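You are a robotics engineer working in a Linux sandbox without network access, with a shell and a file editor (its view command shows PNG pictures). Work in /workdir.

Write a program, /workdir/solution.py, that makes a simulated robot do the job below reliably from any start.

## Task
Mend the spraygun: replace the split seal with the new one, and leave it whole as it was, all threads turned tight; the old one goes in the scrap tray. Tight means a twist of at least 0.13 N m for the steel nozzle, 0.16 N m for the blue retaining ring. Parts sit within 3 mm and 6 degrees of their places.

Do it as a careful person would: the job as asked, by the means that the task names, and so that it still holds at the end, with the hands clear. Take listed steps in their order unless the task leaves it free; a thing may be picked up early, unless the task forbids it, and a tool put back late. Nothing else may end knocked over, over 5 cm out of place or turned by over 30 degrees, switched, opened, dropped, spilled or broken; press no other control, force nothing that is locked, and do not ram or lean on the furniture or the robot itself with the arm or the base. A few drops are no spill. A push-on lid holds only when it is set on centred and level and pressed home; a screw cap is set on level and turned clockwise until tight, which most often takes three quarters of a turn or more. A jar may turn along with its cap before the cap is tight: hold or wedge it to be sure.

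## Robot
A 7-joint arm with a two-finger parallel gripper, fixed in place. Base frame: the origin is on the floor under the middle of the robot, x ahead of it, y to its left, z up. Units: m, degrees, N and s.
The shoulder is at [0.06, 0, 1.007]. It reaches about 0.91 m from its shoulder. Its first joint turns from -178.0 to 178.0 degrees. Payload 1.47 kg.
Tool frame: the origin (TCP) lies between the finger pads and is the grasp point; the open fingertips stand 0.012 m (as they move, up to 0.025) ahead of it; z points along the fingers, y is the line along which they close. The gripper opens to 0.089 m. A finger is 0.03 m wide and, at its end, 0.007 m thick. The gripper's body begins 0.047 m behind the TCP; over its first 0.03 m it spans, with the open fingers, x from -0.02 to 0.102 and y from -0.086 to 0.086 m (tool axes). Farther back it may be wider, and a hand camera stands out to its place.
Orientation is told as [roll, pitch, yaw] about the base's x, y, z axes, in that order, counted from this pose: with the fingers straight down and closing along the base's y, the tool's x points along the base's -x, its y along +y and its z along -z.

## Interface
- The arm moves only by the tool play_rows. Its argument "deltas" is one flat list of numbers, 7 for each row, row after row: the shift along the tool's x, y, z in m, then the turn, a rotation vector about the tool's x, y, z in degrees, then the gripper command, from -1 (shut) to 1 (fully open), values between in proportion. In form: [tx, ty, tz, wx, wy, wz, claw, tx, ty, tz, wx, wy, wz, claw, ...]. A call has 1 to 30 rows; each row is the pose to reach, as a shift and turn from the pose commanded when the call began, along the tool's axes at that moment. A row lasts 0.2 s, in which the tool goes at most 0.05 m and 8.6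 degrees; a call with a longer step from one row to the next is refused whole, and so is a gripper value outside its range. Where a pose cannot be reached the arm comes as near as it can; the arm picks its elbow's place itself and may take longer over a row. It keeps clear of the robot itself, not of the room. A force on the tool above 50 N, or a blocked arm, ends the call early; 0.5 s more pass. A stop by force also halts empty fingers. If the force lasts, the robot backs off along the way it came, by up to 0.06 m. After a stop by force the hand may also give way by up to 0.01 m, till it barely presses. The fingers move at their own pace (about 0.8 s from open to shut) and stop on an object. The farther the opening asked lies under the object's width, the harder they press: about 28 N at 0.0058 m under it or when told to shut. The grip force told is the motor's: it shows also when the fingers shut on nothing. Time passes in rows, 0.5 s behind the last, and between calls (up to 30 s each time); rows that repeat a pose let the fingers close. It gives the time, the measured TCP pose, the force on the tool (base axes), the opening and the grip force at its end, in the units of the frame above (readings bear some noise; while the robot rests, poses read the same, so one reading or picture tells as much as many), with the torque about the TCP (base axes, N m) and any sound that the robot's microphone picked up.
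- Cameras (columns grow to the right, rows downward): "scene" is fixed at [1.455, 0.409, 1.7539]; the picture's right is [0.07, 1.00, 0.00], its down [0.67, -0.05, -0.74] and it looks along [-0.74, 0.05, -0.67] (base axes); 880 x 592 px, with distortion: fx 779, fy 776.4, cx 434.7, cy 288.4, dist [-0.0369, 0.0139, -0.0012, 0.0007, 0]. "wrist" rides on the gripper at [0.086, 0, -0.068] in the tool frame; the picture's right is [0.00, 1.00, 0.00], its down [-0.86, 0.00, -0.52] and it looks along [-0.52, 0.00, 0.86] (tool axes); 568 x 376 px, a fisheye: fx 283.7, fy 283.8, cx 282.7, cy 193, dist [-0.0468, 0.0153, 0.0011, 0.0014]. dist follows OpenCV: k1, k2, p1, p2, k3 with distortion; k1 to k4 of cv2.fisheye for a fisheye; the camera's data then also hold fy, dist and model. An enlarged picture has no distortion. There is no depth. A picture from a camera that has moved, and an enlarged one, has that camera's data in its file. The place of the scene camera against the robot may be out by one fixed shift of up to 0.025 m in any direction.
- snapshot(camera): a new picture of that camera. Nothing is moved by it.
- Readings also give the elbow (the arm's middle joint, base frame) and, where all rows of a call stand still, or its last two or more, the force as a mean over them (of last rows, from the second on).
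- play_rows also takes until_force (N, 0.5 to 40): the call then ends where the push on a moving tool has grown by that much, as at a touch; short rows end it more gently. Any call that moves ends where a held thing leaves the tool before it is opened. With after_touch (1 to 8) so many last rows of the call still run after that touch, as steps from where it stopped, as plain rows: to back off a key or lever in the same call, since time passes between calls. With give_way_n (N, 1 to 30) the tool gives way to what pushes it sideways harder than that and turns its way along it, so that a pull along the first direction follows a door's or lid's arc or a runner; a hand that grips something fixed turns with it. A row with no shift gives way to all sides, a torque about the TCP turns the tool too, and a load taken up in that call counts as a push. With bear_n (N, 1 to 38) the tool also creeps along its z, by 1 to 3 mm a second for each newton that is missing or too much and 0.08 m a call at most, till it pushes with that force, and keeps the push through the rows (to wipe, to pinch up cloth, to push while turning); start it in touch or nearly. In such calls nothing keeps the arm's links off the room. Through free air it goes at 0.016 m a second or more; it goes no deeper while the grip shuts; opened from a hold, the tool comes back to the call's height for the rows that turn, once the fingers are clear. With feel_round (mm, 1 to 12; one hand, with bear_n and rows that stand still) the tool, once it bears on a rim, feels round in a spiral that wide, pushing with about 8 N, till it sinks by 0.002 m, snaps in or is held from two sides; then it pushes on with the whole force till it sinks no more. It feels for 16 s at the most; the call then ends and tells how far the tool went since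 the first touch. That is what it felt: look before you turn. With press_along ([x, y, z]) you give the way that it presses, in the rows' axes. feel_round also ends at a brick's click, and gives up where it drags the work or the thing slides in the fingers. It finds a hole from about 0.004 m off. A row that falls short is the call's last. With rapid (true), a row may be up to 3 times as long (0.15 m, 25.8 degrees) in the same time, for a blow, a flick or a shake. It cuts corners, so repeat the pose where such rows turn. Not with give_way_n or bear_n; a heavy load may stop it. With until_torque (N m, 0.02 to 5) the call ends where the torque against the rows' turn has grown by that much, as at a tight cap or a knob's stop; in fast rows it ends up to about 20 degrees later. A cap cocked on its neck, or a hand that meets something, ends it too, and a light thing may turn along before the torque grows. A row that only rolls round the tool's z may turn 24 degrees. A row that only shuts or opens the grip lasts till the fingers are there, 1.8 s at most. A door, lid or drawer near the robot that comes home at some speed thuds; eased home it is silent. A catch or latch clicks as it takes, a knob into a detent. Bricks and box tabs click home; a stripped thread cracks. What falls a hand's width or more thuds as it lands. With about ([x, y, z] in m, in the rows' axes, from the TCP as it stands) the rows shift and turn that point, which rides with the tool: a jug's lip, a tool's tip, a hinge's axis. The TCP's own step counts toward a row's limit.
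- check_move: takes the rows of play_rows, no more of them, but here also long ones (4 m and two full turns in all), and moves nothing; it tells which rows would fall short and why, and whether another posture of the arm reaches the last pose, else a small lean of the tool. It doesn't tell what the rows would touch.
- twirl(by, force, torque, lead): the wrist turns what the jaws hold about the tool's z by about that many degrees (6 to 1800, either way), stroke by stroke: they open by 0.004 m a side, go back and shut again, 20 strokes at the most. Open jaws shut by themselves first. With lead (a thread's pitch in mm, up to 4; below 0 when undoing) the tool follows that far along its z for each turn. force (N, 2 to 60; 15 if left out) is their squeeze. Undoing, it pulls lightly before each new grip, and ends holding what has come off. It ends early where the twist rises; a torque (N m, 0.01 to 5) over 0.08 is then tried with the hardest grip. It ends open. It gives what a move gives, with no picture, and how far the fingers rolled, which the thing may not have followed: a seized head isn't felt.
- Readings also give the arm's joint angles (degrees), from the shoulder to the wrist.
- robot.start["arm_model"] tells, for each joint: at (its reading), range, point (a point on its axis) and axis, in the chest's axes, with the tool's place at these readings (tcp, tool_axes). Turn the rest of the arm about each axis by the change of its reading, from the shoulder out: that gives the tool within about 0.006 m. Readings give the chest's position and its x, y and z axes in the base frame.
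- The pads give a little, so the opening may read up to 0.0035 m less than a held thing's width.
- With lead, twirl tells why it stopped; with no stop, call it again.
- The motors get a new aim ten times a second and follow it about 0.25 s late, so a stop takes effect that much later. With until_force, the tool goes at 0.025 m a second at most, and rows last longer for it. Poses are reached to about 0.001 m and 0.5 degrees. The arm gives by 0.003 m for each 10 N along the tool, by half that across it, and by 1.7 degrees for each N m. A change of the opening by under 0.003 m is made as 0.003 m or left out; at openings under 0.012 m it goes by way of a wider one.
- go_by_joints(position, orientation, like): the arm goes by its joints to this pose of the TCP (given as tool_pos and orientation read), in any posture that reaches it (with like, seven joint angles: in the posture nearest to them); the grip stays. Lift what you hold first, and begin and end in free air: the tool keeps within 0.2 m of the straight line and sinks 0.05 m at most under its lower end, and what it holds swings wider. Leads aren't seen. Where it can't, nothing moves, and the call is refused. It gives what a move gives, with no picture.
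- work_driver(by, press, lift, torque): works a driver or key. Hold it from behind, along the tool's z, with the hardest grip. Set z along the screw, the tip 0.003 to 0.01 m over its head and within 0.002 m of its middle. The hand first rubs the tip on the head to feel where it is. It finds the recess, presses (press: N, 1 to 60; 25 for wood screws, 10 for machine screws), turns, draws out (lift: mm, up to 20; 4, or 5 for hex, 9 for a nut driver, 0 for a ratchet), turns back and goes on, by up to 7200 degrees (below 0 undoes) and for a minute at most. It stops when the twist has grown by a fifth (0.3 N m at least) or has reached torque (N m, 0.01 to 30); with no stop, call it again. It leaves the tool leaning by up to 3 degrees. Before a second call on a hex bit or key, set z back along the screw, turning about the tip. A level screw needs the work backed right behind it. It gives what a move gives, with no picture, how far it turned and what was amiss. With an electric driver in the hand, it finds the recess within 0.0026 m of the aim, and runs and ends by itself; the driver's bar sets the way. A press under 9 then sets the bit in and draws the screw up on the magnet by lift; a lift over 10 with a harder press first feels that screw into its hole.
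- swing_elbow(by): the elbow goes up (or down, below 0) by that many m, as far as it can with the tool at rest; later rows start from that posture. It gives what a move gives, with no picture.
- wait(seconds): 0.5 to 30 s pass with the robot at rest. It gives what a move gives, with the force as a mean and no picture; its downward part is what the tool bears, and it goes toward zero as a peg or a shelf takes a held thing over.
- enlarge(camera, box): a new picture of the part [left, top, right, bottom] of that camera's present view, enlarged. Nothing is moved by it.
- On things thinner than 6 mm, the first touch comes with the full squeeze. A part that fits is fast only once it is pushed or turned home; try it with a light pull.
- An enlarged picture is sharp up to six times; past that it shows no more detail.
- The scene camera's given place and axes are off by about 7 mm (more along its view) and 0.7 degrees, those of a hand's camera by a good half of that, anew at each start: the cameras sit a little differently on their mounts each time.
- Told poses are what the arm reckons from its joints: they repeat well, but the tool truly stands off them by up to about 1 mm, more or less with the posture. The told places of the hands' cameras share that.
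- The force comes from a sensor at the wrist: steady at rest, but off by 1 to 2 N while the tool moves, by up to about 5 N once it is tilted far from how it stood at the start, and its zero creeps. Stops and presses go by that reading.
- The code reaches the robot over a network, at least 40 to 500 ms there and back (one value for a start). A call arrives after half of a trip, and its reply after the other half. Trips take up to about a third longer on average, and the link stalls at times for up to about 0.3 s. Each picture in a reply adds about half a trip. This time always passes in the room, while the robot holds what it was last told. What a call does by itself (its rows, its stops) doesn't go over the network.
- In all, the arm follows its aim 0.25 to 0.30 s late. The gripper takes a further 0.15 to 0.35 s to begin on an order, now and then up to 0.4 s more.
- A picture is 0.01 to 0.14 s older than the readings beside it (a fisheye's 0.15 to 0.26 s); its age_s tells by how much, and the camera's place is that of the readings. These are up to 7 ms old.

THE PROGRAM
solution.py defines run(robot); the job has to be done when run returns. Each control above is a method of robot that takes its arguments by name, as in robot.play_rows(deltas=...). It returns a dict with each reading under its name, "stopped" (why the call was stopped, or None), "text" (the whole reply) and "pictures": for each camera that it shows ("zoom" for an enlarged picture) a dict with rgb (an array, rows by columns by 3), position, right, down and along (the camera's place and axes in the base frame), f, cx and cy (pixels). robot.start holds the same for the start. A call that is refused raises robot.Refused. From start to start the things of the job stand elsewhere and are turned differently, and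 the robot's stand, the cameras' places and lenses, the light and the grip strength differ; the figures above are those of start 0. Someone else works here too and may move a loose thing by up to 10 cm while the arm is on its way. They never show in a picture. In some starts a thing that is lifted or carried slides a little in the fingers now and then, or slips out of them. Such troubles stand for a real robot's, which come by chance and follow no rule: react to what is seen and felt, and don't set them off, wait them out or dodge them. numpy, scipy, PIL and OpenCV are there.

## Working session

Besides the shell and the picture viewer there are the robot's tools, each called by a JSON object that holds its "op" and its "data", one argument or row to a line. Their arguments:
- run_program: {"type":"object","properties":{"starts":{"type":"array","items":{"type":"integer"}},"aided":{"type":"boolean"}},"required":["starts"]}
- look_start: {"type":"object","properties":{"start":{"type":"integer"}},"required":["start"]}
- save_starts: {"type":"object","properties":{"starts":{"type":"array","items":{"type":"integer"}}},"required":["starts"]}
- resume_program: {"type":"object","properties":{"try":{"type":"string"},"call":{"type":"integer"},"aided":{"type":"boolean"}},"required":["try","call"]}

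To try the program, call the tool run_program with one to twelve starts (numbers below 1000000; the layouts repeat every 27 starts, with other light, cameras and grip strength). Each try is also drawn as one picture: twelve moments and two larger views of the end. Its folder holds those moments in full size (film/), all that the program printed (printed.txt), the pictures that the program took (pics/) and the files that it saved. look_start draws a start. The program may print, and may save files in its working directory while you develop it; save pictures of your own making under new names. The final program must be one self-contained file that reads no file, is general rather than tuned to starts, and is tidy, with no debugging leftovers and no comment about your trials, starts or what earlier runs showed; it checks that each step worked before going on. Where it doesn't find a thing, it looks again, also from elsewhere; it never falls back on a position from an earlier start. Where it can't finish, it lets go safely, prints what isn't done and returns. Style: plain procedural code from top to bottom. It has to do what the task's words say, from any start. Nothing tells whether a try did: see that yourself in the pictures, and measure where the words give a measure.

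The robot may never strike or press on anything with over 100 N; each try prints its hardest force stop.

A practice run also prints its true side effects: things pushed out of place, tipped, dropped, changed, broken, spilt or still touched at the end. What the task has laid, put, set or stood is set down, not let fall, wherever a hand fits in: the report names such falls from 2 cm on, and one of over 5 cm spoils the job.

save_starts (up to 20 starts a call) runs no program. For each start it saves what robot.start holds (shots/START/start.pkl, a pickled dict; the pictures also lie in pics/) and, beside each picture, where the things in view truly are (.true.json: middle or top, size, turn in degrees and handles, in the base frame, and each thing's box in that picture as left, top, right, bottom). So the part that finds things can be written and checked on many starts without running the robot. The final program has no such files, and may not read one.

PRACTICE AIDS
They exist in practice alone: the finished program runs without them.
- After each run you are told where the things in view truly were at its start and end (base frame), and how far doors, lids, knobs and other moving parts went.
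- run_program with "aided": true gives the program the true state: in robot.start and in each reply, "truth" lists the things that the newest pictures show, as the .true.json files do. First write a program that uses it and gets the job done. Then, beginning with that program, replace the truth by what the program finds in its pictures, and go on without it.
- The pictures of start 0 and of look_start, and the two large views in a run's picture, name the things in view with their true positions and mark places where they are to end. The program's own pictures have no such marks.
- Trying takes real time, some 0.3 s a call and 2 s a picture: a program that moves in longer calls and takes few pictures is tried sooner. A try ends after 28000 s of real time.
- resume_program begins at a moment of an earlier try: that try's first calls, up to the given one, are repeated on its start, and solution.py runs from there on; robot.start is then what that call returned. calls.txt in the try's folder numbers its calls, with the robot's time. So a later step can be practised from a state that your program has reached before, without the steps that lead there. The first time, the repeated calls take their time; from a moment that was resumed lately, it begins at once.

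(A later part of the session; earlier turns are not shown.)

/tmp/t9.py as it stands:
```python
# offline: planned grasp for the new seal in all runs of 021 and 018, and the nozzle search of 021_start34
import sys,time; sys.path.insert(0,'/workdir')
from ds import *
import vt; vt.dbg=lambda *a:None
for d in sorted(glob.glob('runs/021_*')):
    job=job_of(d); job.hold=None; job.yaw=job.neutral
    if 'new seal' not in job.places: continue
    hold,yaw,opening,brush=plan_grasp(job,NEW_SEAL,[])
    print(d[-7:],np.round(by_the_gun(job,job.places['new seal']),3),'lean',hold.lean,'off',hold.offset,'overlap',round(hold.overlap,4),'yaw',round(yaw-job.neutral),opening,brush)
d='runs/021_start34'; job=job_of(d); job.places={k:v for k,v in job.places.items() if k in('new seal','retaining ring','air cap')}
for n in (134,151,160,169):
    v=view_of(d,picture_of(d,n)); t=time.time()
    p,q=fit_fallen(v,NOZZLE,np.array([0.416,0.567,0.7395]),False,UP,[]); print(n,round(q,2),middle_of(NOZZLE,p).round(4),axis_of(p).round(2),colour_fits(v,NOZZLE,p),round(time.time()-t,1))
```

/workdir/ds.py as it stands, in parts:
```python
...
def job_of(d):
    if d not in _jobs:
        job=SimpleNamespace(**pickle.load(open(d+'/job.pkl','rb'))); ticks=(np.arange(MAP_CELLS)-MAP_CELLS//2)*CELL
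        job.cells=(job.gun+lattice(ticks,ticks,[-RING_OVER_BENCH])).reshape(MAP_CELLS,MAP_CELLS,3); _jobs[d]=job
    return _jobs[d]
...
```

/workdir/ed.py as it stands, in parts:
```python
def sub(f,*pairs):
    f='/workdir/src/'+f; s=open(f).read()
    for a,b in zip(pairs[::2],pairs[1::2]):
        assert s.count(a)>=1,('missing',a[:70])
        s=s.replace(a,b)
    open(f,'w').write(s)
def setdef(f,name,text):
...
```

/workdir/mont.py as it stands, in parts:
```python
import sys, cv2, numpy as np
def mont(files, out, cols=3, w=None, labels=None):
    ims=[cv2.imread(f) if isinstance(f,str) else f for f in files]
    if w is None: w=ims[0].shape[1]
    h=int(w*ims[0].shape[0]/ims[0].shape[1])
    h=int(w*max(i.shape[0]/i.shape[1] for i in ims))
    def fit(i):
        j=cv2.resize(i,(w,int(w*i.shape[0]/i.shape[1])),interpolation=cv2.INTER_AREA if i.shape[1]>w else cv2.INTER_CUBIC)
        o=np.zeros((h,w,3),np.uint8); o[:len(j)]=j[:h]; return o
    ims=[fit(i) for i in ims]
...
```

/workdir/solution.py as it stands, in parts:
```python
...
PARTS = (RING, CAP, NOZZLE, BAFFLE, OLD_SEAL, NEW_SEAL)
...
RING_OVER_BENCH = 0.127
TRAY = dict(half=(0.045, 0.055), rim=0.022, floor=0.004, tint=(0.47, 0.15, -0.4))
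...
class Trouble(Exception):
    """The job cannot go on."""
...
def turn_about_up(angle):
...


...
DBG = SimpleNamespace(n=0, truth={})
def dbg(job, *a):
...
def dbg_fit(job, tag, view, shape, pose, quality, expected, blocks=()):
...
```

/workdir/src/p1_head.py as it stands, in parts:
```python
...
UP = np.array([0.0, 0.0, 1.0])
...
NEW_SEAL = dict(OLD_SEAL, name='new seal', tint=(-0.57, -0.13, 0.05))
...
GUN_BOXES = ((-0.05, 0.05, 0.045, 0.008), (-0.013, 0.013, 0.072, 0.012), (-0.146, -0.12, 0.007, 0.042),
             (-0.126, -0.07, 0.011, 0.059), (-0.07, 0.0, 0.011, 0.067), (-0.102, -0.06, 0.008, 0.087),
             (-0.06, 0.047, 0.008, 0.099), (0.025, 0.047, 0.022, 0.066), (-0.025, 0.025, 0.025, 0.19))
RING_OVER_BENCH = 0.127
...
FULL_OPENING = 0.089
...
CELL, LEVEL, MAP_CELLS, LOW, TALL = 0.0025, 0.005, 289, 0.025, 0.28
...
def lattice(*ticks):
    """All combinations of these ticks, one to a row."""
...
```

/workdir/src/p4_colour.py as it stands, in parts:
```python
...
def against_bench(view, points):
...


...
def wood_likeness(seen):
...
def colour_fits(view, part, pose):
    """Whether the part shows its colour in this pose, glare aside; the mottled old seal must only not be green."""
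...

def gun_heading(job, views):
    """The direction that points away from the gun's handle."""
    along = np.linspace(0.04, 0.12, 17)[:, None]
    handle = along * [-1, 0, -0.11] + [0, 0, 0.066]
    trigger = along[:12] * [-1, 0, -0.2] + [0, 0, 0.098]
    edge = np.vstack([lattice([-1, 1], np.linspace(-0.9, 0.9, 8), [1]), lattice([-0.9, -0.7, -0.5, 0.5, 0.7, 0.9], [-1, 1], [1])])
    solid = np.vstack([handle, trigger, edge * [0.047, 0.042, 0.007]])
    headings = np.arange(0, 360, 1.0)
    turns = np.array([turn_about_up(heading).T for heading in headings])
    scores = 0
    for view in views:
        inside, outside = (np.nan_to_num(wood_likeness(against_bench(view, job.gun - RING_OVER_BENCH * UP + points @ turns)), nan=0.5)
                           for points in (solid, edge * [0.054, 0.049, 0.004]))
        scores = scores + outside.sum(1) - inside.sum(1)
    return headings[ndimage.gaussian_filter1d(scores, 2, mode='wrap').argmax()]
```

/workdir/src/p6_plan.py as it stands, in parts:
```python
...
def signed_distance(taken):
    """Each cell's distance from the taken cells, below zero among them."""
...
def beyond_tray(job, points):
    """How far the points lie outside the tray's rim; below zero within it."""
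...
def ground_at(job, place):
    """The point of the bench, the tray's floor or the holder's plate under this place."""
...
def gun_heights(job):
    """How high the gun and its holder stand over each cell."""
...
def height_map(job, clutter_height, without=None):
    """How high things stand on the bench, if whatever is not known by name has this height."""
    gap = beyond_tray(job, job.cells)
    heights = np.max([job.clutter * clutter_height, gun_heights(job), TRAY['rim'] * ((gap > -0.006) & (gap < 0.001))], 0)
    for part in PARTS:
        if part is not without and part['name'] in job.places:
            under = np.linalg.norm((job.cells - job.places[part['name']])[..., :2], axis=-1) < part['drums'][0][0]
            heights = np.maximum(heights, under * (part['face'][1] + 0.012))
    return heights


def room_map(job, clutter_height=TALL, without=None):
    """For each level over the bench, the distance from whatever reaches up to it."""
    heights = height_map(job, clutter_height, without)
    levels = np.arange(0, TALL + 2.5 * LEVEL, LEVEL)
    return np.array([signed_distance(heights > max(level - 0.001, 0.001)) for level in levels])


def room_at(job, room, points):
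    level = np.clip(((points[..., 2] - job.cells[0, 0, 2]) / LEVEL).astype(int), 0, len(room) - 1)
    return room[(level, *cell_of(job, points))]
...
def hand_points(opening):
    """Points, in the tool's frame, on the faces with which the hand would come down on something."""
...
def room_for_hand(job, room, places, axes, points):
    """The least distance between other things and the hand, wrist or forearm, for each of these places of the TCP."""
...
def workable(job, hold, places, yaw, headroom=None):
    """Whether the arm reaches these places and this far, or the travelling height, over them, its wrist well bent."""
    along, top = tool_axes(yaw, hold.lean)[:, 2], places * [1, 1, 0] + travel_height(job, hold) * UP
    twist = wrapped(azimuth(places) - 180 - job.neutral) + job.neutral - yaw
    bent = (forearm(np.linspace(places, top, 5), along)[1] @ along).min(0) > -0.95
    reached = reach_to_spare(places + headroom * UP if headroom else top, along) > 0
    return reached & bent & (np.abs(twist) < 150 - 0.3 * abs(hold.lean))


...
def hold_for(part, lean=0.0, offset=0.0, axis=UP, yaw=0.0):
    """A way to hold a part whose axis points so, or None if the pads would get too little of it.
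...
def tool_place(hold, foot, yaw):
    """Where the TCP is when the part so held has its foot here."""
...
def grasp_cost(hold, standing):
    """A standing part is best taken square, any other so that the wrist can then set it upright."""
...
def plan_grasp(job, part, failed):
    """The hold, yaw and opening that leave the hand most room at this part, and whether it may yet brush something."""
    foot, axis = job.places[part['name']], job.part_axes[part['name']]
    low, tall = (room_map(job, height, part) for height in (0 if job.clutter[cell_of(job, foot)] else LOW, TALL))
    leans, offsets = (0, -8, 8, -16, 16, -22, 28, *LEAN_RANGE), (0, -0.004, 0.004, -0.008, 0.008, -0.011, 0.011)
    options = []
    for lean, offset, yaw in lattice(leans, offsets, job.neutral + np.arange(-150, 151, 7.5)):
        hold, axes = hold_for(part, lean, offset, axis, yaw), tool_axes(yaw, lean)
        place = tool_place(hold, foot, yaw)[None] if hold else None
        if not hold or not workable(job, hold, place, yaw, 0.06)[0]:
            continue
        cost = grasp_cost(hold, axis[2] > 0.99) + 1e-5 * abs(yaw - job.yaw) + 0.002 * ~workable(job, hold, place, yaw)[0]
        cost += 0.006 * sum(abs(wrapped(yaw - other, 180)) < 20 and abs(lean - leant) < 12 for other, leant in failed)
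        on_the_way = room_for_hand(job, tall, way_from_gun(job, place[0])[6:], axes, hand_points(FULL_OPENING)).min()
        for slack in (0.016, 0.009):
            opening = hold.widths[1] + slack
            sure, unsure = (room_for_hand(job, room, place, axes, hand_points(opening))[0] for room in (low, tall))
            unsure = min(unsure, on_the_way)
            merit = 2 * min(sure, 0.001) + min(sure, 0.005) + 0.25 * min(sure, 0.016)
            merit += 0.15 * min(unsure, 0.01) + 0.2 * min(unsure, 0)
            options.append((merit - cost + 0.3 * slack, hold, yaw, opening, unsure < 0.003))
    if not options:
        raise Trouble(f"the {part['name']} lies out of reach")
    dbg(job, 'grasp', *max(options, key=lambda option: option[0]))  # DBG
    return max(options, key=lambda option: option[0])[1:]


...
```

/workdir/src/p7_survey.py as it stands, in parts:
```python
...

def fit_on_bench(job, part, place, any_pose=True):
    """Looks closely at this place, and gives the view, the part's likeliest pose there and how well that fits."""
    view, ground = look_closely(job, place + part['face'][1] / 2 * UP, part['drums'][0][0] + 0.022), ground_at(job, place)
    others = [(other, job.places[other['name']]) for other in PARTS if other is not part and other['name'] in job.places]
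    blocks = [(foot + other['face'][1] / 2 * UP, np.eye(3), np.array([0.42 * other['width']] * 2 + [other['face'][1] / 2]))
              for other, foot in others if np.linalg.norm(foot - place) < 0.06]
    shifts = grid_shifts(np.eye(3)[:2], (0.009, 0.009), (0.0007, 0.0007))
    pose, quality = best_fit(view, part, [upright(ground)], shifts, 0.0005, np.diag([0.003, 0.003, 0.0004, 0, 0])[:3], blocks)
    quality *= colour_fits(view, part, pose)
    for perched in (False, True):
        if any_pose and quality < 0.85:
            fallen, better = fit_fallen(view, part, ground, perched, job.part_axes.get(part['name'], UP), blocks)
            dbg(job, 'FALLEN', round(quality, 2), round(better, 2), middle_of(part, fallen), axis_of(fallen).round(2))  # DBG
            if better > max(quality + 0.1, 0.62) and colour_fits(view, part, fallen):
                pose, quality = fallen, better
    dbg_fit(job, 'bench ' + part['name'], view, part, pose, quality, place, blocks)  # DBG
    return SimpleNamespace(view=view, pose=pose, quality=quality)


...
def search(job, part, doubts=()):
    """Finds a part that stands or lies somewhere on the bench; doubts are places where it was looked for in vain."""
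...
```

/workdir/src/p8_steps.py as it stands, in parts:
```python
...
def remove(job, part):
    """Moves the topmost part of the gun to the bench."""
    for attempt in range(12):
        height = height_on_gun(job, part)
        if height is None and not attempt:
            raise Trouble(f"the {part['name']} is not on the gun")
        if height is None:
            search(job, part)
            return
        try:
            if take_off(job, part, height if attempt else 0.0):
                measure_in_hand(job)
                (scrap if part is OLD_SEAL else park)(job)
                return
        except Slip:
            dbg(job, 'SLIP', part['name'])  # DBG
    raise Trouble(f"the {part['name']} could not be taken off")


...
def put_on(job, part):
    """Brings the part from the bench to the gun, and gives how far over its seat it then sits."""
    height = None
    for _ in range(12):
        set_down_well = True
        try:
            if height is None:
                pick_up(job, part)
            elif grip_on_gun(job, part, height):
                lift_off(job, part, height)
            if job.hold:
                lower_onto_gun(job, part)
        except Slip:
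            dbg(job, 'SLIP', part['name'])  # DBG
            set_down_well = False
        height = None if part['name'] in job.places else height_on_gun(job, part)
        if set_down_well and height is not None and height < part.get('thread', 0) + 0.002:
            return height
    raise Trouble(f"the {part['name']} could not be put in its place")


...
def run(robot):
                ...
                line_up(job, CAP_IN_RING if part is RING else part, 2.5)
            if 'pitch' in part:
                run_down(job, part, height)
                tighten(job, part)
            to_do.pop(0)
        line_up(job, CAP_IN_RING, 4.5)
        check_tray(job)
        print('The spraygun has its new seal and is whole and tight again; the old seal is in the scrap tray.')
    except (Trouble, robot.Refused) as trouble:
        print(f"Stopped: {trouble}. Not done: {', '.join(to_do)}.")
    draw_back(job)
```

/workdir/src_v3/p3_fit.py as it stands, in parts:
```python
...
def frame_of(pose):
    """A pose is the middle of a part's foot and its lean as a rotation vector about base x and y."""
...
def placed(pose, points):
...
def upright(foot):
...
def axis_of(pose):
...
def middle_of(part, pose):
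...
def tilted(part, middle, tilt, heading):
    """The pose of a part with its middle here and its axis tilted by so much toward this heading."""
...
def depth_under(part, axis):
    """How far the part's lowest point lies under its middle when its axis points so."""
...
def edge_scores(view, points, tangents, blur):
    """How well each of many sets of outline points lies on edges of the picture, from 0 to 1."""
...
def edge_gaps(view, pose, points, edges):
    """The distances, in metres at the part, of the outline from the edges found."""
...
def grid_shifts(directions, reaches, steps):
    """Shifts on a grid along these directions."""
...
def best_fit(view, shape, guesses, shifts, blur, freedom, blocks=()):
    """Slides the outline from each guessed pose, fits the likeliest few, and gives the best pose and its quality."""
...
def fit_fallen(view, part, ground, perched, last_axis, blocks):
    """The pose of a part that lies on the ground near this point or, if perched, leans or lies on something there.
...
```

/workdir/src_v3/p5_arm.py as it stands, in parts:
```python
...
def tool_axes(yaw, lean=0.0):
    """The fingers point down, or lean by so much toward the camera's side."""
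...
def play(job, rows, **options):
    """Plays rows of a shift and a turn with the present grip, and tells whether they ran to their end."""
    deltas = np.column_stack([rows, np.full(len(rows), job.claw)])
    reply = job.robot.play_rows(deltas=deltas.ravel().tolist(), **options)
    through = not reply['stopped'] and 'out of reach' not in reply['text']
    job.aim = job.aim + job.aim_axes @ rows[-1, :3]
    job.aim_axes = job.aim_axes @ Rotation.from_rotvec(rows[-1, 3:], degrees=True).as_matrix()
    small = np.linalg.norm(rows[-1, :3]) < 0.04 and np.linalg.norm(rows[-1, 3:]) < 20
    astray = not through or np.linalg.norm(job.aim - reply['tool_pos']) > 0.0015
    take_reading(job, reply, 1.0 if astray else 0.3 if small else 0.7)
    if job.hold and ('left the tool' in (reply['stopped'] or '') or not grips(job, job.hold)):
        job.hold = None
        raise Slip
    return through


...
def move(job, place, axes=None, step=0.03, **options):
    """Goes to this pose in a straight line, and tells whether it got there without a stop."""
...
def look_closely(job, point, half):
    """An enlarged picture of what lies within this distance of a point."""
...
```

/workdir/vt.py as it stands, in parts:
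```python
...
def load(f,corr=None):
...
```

```bash
cd /workdir; cat > /tmp/t10.py <<'EOF'
import sys,time; sys.path.insert(0,'/workdir')
from ds import *
import vt; vt.dbg=lambda *a:None
job=job_of('runs/021_start42'); job.hold=None; job.yaw=job.neutral; part=NEW_SEAL
foot=job.places['new seal']; low,tall=(room_map(job,h,part) for h in (LOW,TALL))
out=[]
for lean,offset,yaw in lattice((0,-8,8,-16,16),(0,-.004,.004,-.008,.008,-.011,.011),job.neutral+np.arange(-150,151,7.5)):
    hold=hold_for(part,lean,offset,UP,yaw)
    if not hold: continue
    place=tool_place(hold,foot,yaw)[None]; axes=tool_axes(yaw,lean)
    if not workable(job,hold,place,yaw,0.06)[0]: continue
    pts=hand_points(0.046); r=room_at(job,low,place[0]+pts@axes.T)
    out.append((round(float(room_for_hand(job,low,place,axes,pts)[0]),4),round(float(room_for_hand(job,tall,place,axes,pts)[0]),4),lean,offset,round(yaw-job.neutral),round(hold.overlap,4),round(grasp_cost(hold,True),4),pts[r.argmin()].round(3)))
out.sort(key=lambda o:-o[0]+o[6]*0.7)
for o in out[:14]: print(*o)
print(job.neutral,job.heading)
EOF
python3 /tmp/t10.py
```

```text
-0.0062 -0.0062 0.0 -0.004 150 0.0067 0.0016 [-0.015  0.023  0.023]
-0.0062 -0.0062 0.0 0.004 -8 0.0067 0.0016 [ 0.03   0.03  -0.047]
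-0.0062 -0.0062 0.0 -0.008 142 0.0067 0.0032 [-0.015  0.023  0.023]
-0.0062 -0.0062 0.0 0.008 -38 0.0067 0.0032 [ 0.042  0.01  -0.047]
-0.0062 -0.0062 0.0 0.008 -8 0.0067 0.0032 [ 0.042  0.03  -0.047]
-0.0062 -0.0062 0.0 0.008 0 0.0067 0.0032 [ 0.03   0.03  -0.047]
-0.0088 -0.0088 0.0 0.0 0 0.0067 0.0 [ 0.02   0.006 -0.031]
-0.0062 -0.0062 0.0 -0.011 135 0.0067 0.0044 [-0.015  0.023  0.023]
-0.0062 -0.0062 0.0 -0.011 150 0.0067 0.0044 [-0.015  0.03   0.023]
-0.0062 -0.0062 0.0 0.011 -15 0.0067 0.0044 [ 0.042  0.01  -0.047]
-0.0062 -0.0062 0.0 0.011 0 0.0067 0.0044 [ 0.042  0.03  -0.047]
-0.0088 -0.0088 0.0 -0.004 142 0.0067 0.0016 [-0.015  0.023  0.023]
-0.0088 -0.0088 0.0 0.004 -38 0.0067 0.0016 [ 0.042  0.01  -0.047]
-0.0088 -0.0088 0.0 0.004 -30 0.0067 0.0016 [ 0.042  0.01  -0.047]
-184.37382395364264 270.0
```

```bash
cd /workdir; python3 - <<'EOF'
import pickle
s=pickle.load(open('shots/15/start.pkl','rb'))
for j in s['arm_model']['joints'] if 'joints' in s['arm_model'] else s['arm_model']: print(j)
print([ (k,s[k]) for k in s if 'allow' in k])
EOF
python3 - <<'EOF'
import re,glob,numpy as np
# j7 against the simple model, for upright and leaning poses
import collections
rows=[]
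for f in glob.glob('/workdir/runs/02[01]_*/log.txt'):
    for l in open(f):
        m=re.search(r'p=\[(.*?)\] o=\[(.*?)\].* j7=(\S+) j5=(\S+) e=(\S+)',l)
        if m:
            p=np.array(eval(m.group(1)));o=np.array(eval(m.group(2)));j7=float(m.group(3))
            az=np.degrees(np.arctan2(p[1],p[0]-.06)); d=(j7-(az-180-o[2])+180)%360-180
            rows.append((abs(o[1]),d,j7,p[2]))
r=np.array(rows)
for lo,hi in((0,2),(2,10),(10,20),(20,30),(30,50)):
    s=r[(r[:,0]>=lo)&(r[:,0]<hi)]; print(lo,hi,len(s),np.percentile(np.abs(s[:,1]),[50,90,99,100]).round(1),'max j7',np.abs(s[:,2]).max())
EOF
```

```text
at
range
point
axis
slides
tcp
tool_axes
[]
0 2 7299 [  3.8  10.9  18.1 178. ] max j7 176.0
2 10 245 [ 6.6 13.8 20.8 22.9] max j7 140.6
10 20 270 [10.5 27.1 37.4 43.1] max j7 146.4
20 30 601 [15.3 28.9 75.7 95.2] max j7 137.8
30 50 414 [ 36.3  58.  124.  128. ] max j7 151.6
```

```bash
cd /workdir; python3 - <<'EOF'
import pickle
s=pickle.load(open('shots/15/start.pkl','rb'))
print(s['arm_model']['range'])
EOF
grep -h "allow" runs/021_start42/calls.txt | head -2; python3 - <<'EOF'
import re,glob,numpy as np
rows=[]
for f in glob.glob('/workdir/runs/021_*/log.txt'):
    for l in open(f):
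        m=re.search(r'p=\[(.*?)\] o=\[(.*?)\].* j7=(\S+) j5=(\S+) e=(\S+)',l)
        if m:
            p=np.array(eval(m.group(1)));o=np.array(eval(m.group(2)));j7=float(m.group(3))
            az=np.degrees(np.arctan2(p[1],p[0]-.06)); d=(j7-(az-180-o[2])+180)%360-180
            if abs(o[1])<2 and abs(o[0])<2: rows.append((d,j7,float(m.group(5)),p[2],float(m.group(4))))
r=np.array(rows)
print(np.polyfit(r[:,2],r[:,0],1), np.percentile(r[:,0],[1,10,50,90,99]))
for lo,hi in((-180,-150),(-150,-120),(-120,-60),(-60,60),(60,120),(120,150),(150,180)):
    s=r[(r[:,1]>=lo)&(r[:,1]<hi)]
    if len(s): print(lo,hi,len(s),np.percentile(s[:,0],[1,50,99]).round(1))
EOF
```

```text
[[-175.0, 175.0], [-116.0, 118.0], [-175.0, 175.0], [-3.0, 181.0], [-175.0, 175.0], [-95.0, 178.0], [-175.0, 175.0]]
[-132.14179358    2.3274513 ] [-9.2452121  -2.53959041  4.17045901 11.57782797 18.36677045]
-180 -150 285 [ 2.  15.7 19.8]
-150 -120 734 [-2.8  4.6 13.8]
-120 -60 1168 [-4.5  6.2 13.9]
-60 60 1392 [-5.6  3.5 12.7]
60 120 372 [-11.6  -1.1   3.6]
120 150 166 [-10.2  -2.9 168.1]
150 180 42 [ -4.2   1.4 159.8]
```

```bash
cd /workdir; python3 - <<'EOF'
from ed import *
setdef('p6_plan.py','room_map','''
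def room_map(job, clutter_height=TALL, without=None):
    """For each level over the bench, the distance from whatever reaches up to it; below zero, the depth in it."""
    heights, rooms = height_map(job, clutter_height, without), []
    for level in np.arange(0, TALL + 2.5 * LEVEL, LEVEL):
        taken = heights > max(level - 0.001, 0.001)
        rooms.append(np.minimum(signed_distance(taken), np.where(taken, np.maximum(level - heights, -0.015), 1)))
    return np.array(rooms)
''')
sub('p6_plan.py','(np.abs(twist) < 150 - 0.3 * abs(hold.lean))','(np.abs(twist) < 158 - 0.5 * abs(hold.lean))',
 "lattice(leans, offsets, job.neutral + np.arange(-150, 151, 7.5))","lattice(leans, offsets, job.neutral + np.arange(-165, 166, 7.5))")
sub('p1_head.py','(-0.102, -0.06, 0.008, 0.087),\n             (-0.06, 0.047, 0.008, 0.099), (0.025, 0.047, 0.022, 0.066), (-0.025, 0.025, 0.025, 0.19))',
 '(-0.102, -0.08, 0.008, 0.083),\n             (-0.08, -0.05, 0.008, 0.089), (-0.05, 0.047, 0.008, 0.099), (0.025, 0.047, 0.022, 0.066),\n             (-0.025, 0.025, 0.025, 0.19))')
EOF
sed -i 's/np.arange(-150,151,7.5)/np.arange(-165,166,7.5)/' /tmp/t10.py; python3 /tmp/t10.py; python3 /tmp/t9.py | head -12
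```

```text
0.0012 0.0012 0.0 -0.011 158 0.0067 0.0044 [-0.015  0.03   0.023]
0.0012 0.0012 0.0 -0.011 165 0.0067 0.0044 [-0.02   0.006 -0.031]
-0.004 -0.004 0.0 -0.008 165 0.0067 0.0032 [-0.02   0.006 -0.031]
-0.013 -0.013 0.0 0.004 -8 0.0067 0.0016 [ 0.03   0.03  -0.047]
-0.013 -0.013 0.0 0.004 0 0.0067 0.0016 [ 0.03   0.03  -0.047]
-0.0088 -0.0088 8.0 -0.011 158 0.0062 0.0076 [-0.02   0.006 -0.031]
-0.0088 -0.0088 8.0 -0.011 165 0.0062 0.0076 [-0.02   0.006 -0.031]
-0.008 -0.008 8.0 0.004 -8 0.0041 0.0091 [ 0.042  0.03  -0.047]
-0.008 -0.008 8.0 0.004 8 0.0041 0.0091 [ 0.03   0.03  -0.047]
-0.015 -0.015 0.0 0.0 -142 0.0067 0.0 [-0.015 -0.023  0.023]
-0.015 -0.015 0.0 0.0 -135 0.0067 0.0 [-0.015 -0.023  0.023]
-0.015 -0.015 0.0 0.0 -127 0.0067 0.0 [-0.015 -0.023  0.023]
-0.015 -0.015 0.0 0.0 -120 0.0067 0.0 [-0.015 -0.023  0.023]
-0.015 -0.015 0.0 0.0 -112 0.0067 0.0 [-0.015 -0.023  0.023]
-184.37382395364264 270.0
start34 [-0.109 -0.046] lean 0.0 off 0.0 overlap 0.0067 yaw 158 0.046 False
start35 [-0.115 -0.058] lean 0.0 off 0.0 overlap 0.0067 yaw 158 0.046 False
start42 [-0.118 -0.024] lean 0.0 off -0.011 overlap 0.0067 yaw 158 0.046 True
start53 [-0.041  0.08 ] lean 0.0 off -0.004 overlap 0.0067 yaw 142 0.046 False
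start57 [-0.069 -0.185] lean 0.0 off 0.0 overlap 0.0067 yaw 0 0.046 False
start62 [-0.116 -0.059] lean 0.0 off 0.0 overlap 0.0067 yaw 135 0.046 False
start75 [-0.124 -0.082] lean 0.0 off 0.0 overlap 0.0067 yaw 0 0.046 False
start76 [-0.047 -0.104] lean 0.0 off 0.0 overlap 0.0067 yaw 75 0.046 False
start77 [-0.115 -0.061] lean 0.0 off 0.0 overlap 0.0067 yaw 135 0.046 False
start78 [-0.011 -0.109] lean 0.0 off 0.0 overlap 0.0067 yaw 128 0.046 False
start79 [ 0.029 -0.138] lean 0.0 off 0.0 overlap 0.0067 yaw -45 0.046 False
start80 [-0.041  0.082] lean 0.0 off 0.0 overlap 0.0067 yaw 142 0.046 False
```

```bash
cd /workdir; python3 - <<'EOF'
from ed import *
sub('p6_plan.py',"""        cost = grasp_cost(hold, axis[2] > 0.99) + 1e-5 * abs(yaw - job.yaw) + 0.002 * ~workable(job, hold, place, yaw)[0]
""","""        cost = grasp_cost(hold, axis[2] > 0.99) + 0.002 * ~workable(job, hold, place, yaw)[0]
        cost += 1e-5 * abs(yaw - job.yaw) + 1e-4 * max(abs(yaw - job.neutral) - 145, 0)
""")
EOF
python3 /tmp/t9.py | head -4; cat x/drops.py; cat sm.py; cat build.sh; ./build.sh final; awk 'length>120{print FILENAME": "FNR": "length}' solution.py | wc -l; awk 'length>120{print FILENAME":"FNR": "$0}' src/p*.py | grep -v DBG
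```

```text
start34 [-0.109 -0.046] lean 0.0 off 0.0 overlap 0.0067 yaw 150 0.046 False
start35 [-0.115 -0.058] lean 0.0 off 0.0 overlap 0.0067 yaw 150 0.046 False
start42 [-0.118 -0.024] lean 0.0 off -0.011 overlap 0.0067 yaw 158 0.046 True
start53 [-0.041  0.08 ] lean 0.0 off -0.004 overlap 0.0067 yaw 142 0.046 False


def drop_it(job, rng):
    foot, yaw, _ = plan_parking(job, job.hold)
    name = job.hold.part['name']
    share = rng.uniform(0.35, 1.0)
    lean = rng.choice([0, 20, 35, 45, 45, -28])
    yaw = job.neutral + rng.choice([-1, 1]) * rng.uniform(60, 120)
    there = job.gun + (foot - job.gun) * share
    go_over(job, job.gun, yaw)
    travel(job, within_reach(np.r_[there[:2], job.aim[2]], tool_axes(yaw, lean)[:, 2]), tool_axes(yaw, lean))
    if share > 0.8 and lean >= 0: travel(job, job.aim - rng.uniform(0, 0.09) * UP)
    dbg(job, 'DROP', name, job.at, lean)
    open_to(job, FULL_OPENING)
    play(job, np.zeros((8, 6)))
def run(robot):
    job = begin(robot)
    rng = np.random.default_rng(int(abs(robot.start['pictures']['scene']['rgb'].sum())) % 100000)
    try:
        find_gun(job); measure_gun(job); map_bench(job)
        search(job, NEW_SEAL)
        if not job.tray: search_tray(job)
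        for part in (RING, CAP, NOZZLE, BAFFLE, OLD_SEAL, NEW_SEAL):
            try:
                if part is NEW_SEAL: pick_up(job, part)
                else:
                    for attempt in range(5):
                        if take_off(job, part, height_on_gun(job, part)): break
                measure_in_hand(job)
                drop_it(job, rng)
            except Slip: dbg(job, 'SLIP', part['name'])
            for attempt in range(4):
              try:
                height = None if part is NEW_SEAL else height_on_gun(job, part)
                if height is None: pick_up(job, part)
                elif not take_off(job, part, height): continue
                measure_in_hand(job)
                (scrap if part is OLD_SEAL else park)(job)
                dbg(job, 'RECOVERED', part['name']); break
              except Slip: dbg(job, 'SLIP', part['name'])
              except Trouble as t:
                dbg(job, 'TROUBLE', t); print(t)
                if job.hold: draw_back(job)
                break
    except (Trouble, robot.Refused) as t:
        print('stopped', t)
    draw_back(job)
"summary of drops: python3 sm.py RUN"
import sys,glob,re
alias={'retaining ring':'blue retaining ring','air cap':'brass air cap','nozzle':'steel nozzle','baffle':'black air baffle','old seal':'split seal','new seal':'new seal'}
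for d in sorted(glob.glob(f'runs/{sys.argv[1]}_start*')):
    L=open(d+'/log.txt').read().splitlines(); cur=None
    for l in L:
        n=int(l[1:l.index(']')])
        m=re.search(r'\] (DROP|SLIP) (retaining ring|air cap|nozzle|baffle|old seal|new seal)',l)
        if m and cur is None: cur=dict(name=m.group(2),n=n,kind=m.group(1),lean=l.split()[-1] if m.group(1)=='DROP' else '',T=None,g=0,p=0,found=None)
        elif m: cur['kind']+='+slip'
        if cur:
            if ' T '+alias[cur['name']] in l and not cur['found']: cur['T']=re.sub(r' \[[^[]*$','',l.split(alias[cur['name']])[1])
            if '] grasp' in l: cur['g']+=1; cur['found']=cur['found'] or n
            if '] parking' in l: cur['p']+=1
            if 'RECOVERED' in l or 'TROUBLE' in l:
                print(d[-8:],cur['n'],n,cur['kind'],cur['name'],cur['lean'],cur['T'],'grasps',cur['g'],'parks',cur['p'],'OK' if 'RECO' in l else 'FAIL'+l[-14:]); cur=None
    if cur: print(d[-8:],'open',cur)
#!/bin/bash
cd /workdir
python3 - "$1" <<'P'
import glob,sys
s='\n\n'.join(open(f).read() for f in sorted(glob.glob('src/p*.py')))
if sys.argv[1]=='final': s=''.join(l for l in s.splitlines(True) if not l.rstrip().endswith('# DBG'))
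else: s+=open('src/z_dbg.py').read()+(open(sys.argv[1]).read() if sys.argv[1] else '')
open('solution.py','w').write(s); compile(s,'solution.py','exec'); print(len(s.splitlines()),'lines')
P
14
src/p3_fit.py:128:     scores = edge_scores(view, placed(pose, points[::thin]) + shifts[:, None], tangents[::thin] @ frame_of(pose).T, blur)
src/p3_fit.py:152:             gaps = [edge_gaps(v, pose + y @ freedom, line[0], e) * np.sqrt(e[2]) for v, line, e in zip(views, lines, edges)]
src/p3_fit.py:236:         points = np.vstack([lattice(0.0105 + side, [-0.0036, 0.0036], [0.035]), lattice([0.0071, 0.0139], side, [0.035])])
src/p4_colour.py:142:     edge = np.vstack([lattice([-1, 1], np.linspace(-0.9, 0.9, 8), [1]), lattice([-0.9, -0.7, -0.5, 0.5, 0.7, 0.9], [-1, 1], [1])])
src/p4_colour.py:148:         inside, outside = (np.nan_to_num(wood_likeness(against_bench(view, job.gun - RING_OVER_BENCH * UP + points @ turns)), nan=0.5)
src/p6_plan.py:42:     heights = np.max([job.clutter * clutter_height, gun_heights(job), TRAY['rim'] * ((gap > -0.006) & (gap < 0.001))], 0)
src/p6_plan.py:145:     before, after = (UP @ axes * depth_under(hold.part, axes @ hold.axis) for axes in (tool_axes(0, hold.lean), tool_axes(0, lean)))
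src/p7_survey.py:102:     view, ground = look_closely(job, place + part['face'][1] / 2 * UP, part['drums'][0][0] + 0.022), ground_at(job, place)
src/p7_survey.py:103:     others = [(other, job.places[other['name']]) for other in PARTS if other is not part and other['name'] in job.places]
src/p7_survey.py:104:     blocks = [(foot + other['face'][1] / 2 * UP, np.eye(3), np.array([0.42 * other['width']] * 2 + [other['face'][1] / 2]))
src/p7_survey.py:107:     pose, quality = best_fit(view, part, [upright(ground)], shifts, 0.0005, np.diag([0.003, 0.003, 0.0004, 0, 0])[:3], blocks)
src/p7_survey.py:185:         merit = fit.quality * 0.8 ** sum(np.linalg.norm((middle_of(part, fit.pose) - place)[:2]) < 0.015 for place in doubts)
src/p7_survey.py:206:     guesses = [tilted(part, middle, *attitude) for attitude in np.vstack([[0, 0], lattice([10, 22], range(0, 360, 45))])]
src/p8_steps.py:118:     """Shuts the fingers, in line with the gun, on the part that sits so far above its place; tells whether it worked."""Traceback (most recent call last):
  File "<stdin>", line 5, in <module>
  File "solution.py", line 1470
    raise Trouble(f"the {part['name']} could not be taken off")
IndentationError: expected an indented block after 'except' statement on line 1469
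```

```bash
cd /workdir; python3 - <<'EOF'
from ed import *
sub('p8_steps.py',"""        except Slip:
            dbg(job, 'SLIP', part['name'])  # DBG
    raise Trouble(f"the {part['name']} could not be taken off")""","""        except Slip:
            continue
    raise Trouble(f"the {part['name']} could not be taken off")""",
"""        except Slip:
            dbg(job, 'SLIP', name)  # DBG
""","""        except Slip:
            continue
""",
"""            dbg(job, 'SLIP', part['name'])  # DBG
            set_down_well = False""","""            set_down_well = False""",
'''"""Shuts the fingers, in line with the gun, on the part that sits so far above its place; tells whether it worked."""''',
'''"""Shuts the fingers on the part that sits so far above its place on the gun, and tells whether they have it."""''',
"except (Trouble, robot.Refused) as trouble:","except Exception as trouble:")
sub('p5_arm.py',"""        job.hold = None
        raise Slip
""","""        print(f"The {job.hold.part['name']} has slipped out of the fingers.")
        dbg(job, 'SLIP', job.hold.part['name'])  # DBG
        job.hold = None
        raise Slip
""")
sub('p3_fit.py',"""    scores = edge_scores(view, placed(pose, points[::thin]) + shifts[:, None], tangents[::thin] @ frame_of(pose).T, blur)
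""","""    points, tangents = placed(pose, points[::thin]), tangents[::thin] @ frame_of(pose).T
    scores = edge_scores(view, points + shifts[:, None], tangents, blur)
""",
"""            gaps = [edge_gaps(v, pose + y @ freedom, line[0], e) * np.sqrt(e[2]) for v, line, e in zip(views, lines, edges)]
""","""            there = pose + y @ freedom
            gaps = [edge_gaps(v, there, line[0], e) * np.sqrt(e[2]) for v, line, e in zip(views, lines, edges)]
""",
"""        points = np.vstack([lattice(0.0105 + side, [-0.0036, 0.0036], [0.035]), lattice([0.0071, 0.0139], side, [0.035])])
""","""        points = np.vstack([lattice(0.0105 + side, [-0.0036, 0.0036], [0.035]),
                            lattice([0.0071, 0.0139], side, [0.035])])
""")
setdef('p4_colour.py','gun_heading','''
def gun_heading(job, views):
    """The heading that lays the handle, the trigger and the holder's plate where the pictures show no wood."""
    along = np.linspace(0.04, 0.12, 17)[:, None]
    handle = along * [-1, 0, -0.11] + [0, 0, 0.066]
    trigger = along[:12] * [-1, 0, -0.2] + [0, 0, 0.098]
    edge = np.vstack([lattice([-1, 1], np.linspace(-0.9, 0.9, 8), [1]),
                      lattice([-0.9, -0.7, -0.5, 0.5, 0.7, 0.9], [-1, 1], [1])])
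    solid, beside = np.vstack([handle, trigger, edge * [0.047, 0.042, 0.007]]), edge * [0.054, 0.049, 0.004]
    headings = np.arange(0, 360, 1.0)
    turns = np.array([turn_about_up(heading).T for heading in headings])
    scores = 0
    for view in views:
        for points, sign in ((solid, -1), (beside, 1)):
            wood = wood_likeness(against_bench(view, job.gun - RING_OVER_BENCH * UP + points @ turns))
            scores = scores + sign * np.nan_to_num(wood, nan=0.5).sum(1)
    return headings[ndimage.gaussian_filter1d(scores, 2, mode='wrap').argmax()]
''')
sub('p6_plan.py',"""    gap = beyond_tray(job, job.cells)
    heights = np.max([job.clutter * clutter_height, gun_heights(job), TRAY['rim'] * ((gap > -0.006) & (gap < 0.001))], 0)
""","""    on_rim = np.abs(beyond_tray(job, job.cells) + 0.0025) < 0.0035
    heights = np.max([job.clutter * clutter_height, gun_heights(job), on_rim * TRAY['rim']], 0)
""",
"""    before, after = (UP @ axes * depth_under(hold.part, axes @ hold.axis) for axes in (tool_axes(0, hold.lean), tool_axes(0, lean)))
""","""    before, after = (UP @ axes * depth_under(hold.part, axes @ hold.axis)
                     for axes in (tool_axes(0, hold.lean), tool_axes(0, lean)))
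""")
setdef('p7_survey.py','fit_on_bench','''
def neighbours(job, part, place):
    """The other parts near this place, as blocks (middle, axes, half sizes) that may hide some of it."""
    blocks = []
    for other in PARTS:
        foot, half = job.places.get(other['name']), np.r_[[0.42 * other['width']] * 2, other['face'][1] / 2]
        if other is not part and foot is not None and np.linalg.norm(foot - place) < 0.06:
            blocks.append((foot + half[2] * UP, np.eye(3), half))
    return blocks


def fit_on_bench(job, part, place, any_pose=True):
    """Looks closely at this place, and gives the view, the part's likeliest pose there and how well that fits."""
    view = look_closely(job, place + part['face'][1] / 2 * UP, part['drums'][0][0] + 0.022)
    ground, blocks = ground_at(job, place), neighbours(job, part, place)
    shifts = grid_shifts(np.eye(3)[:2], (0.009, 0.009), (0.0007, 0.0007))
    freedom = np.diag([0.003, 0.003, 0.0004, 0, 0])[:3]
    pose, quality = best_fit(view, part, [upright(ground)], shifts, 0.0005, freedom, blocks)
    quality *= colour_fits(view, part, pose)
    for perched in (False, True):
        if any_pose and quality < 0.85:
            fallen, better = fit_fallen(view, part, ground, perched, job.part_axes.get(part['name'], UP), blocks)
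            dbg(job, 'FALLEN', round(quality, 2), round(better, 2), middle_of(part, fallen), axis_of(fallen).round(2))  # DBG
            if better > max(quality + 0.1, 0.62) and colour_fits(view, part, fallen):
                pose, quality = fallen, better
    dbg_fit(job, 'bench ' + part['name'], view, part, pose, quality, place, blocks)  # DBG
    return SimpleNamespace(view=view, pose=pose, quality=quality)
''')
sub('p7_survey.py',"""        merit = fit.quality * 0.8 ** sum(np.linalg.norm((middle_of(part, fit.pose) - place)[:2]) < 0.015 for place in doubts)
""","""        in_vain = sum(np.linalg.norm((middle_of(part, fit.pose) - place)[:2]) < 0.015 for place in doubts)
        merit = fit.quality * 0.8 ** in_vain
""",
"""    guesses = [tilted(part, middle, *attitude) for attitude in np.vstack([[0, 0], lattice([10, 22], range(0, 360, 45))])]
""","""    guesses = [tilted(part, middle, *attitude) for attitude in [(0, 0), *lattice([10, 22], range(0, 360, 45))]]
""")
EOF
./build.sh final; awk 'length>120{print FNR": "$0}' solution.py; python3 - <<'EOF'
import ast,re,builtins
s=open('/workdir/solution.py').read(); t=ast.parse(s)
top=[n.name for n in t.body if isinstance(n,(ast.FunctionDef,ast.ClassDef))]
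for n in t.body:
    if isinstance(n,ast.Assign):
        top+=[x.id for g in n.targets for x in ast.walk(g) if isinstance(x,ast.Name)]
    if isinstance(n,(ast.Import,ast.ImportFrom)): top+=[(a.asname or a.name) for a in n.names]
loads=[x.id for x in ast.walk(t) if isinstance(x,ast.Name) and isinstance(x.ctx,ast.Load)]
print('unused',[n for n in top if n not in loads])
for f in t.body:
    if isinstance(f,ast.FunctionDef):
        st={x.id for x in ast.walk(f) if isinstance(x,ast.Name) and isinstance(x.ctx,ast.Store)}|{a.arg for x in ast.walk(f) if isinstance(x,ast.arguments) for a in x.args+([x.kwarg] if x.kwarg else [])}|{x.name for x in ast.walk(f) if isinstance(x,(ast.FunctionDef,ast.ExceptHandler))}
        ld={x.id for x in ast.walk(f) if isinstance(x,ast.Name) and isinstance(x.ctx,ast.Load)}
        u=[n for n in ld if n not in st and n not in top and not hasattr(builtins,n)]
        v=[n for n in st if n and n not in ld and n!='_' and n!=f.name]
        if u or v: print(f.name,'undefined',u,'unused',v)
EOF
grep -n "dbg\|DBG" solution.py; ./build.sh
```

```text
1672 lines
unused ['run']
lattice undefined ['ticks'] unused []
1738 lines
```

```bash
cd /workdir; cat > x/slips.py <<'EOF'


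_travel = travel
_inj = SimpleNamespace(rng=None, n=0)
def travel(job, place, axes=None):
    if _inj.rng is None: _inj.rng = np.random.default_rng(int(job.robot.start['pictures']['scene']['rgb'].sum()) % 100000)
    if job.hold and -job.hold.axis[2] > 0.93 and _inj.n < 3 and np.linalg.norm(place - job.aim) > 0.03 and _inj.rng.random() < 0.075:
        _inj.n += 1
        move(job, job.aim + _inj.rng.uniform(0.05, 0.95) * (place - job.aim))
        dbg(job, 'DROP', job.hold.part['name'], job.at)
        job.claw = min(2 * (job.hold.widths[1] + 0.012) / FULL_OPENING - 1, 1)
        side = _inj.rng.uniform(-0.012, 0.012, 2)
        play(job, np.array([[side[0] * k, side[1] * k * 0.6, 0, 0, 0, 0] for k in (0.3, 0.6, 1, 1.4, 1.8, 1.8, 1.8, 1.8)]))
    return _travel(job, place, axes)
EOF
./build.sh x/slips.py
```

```text
1752 lines
```

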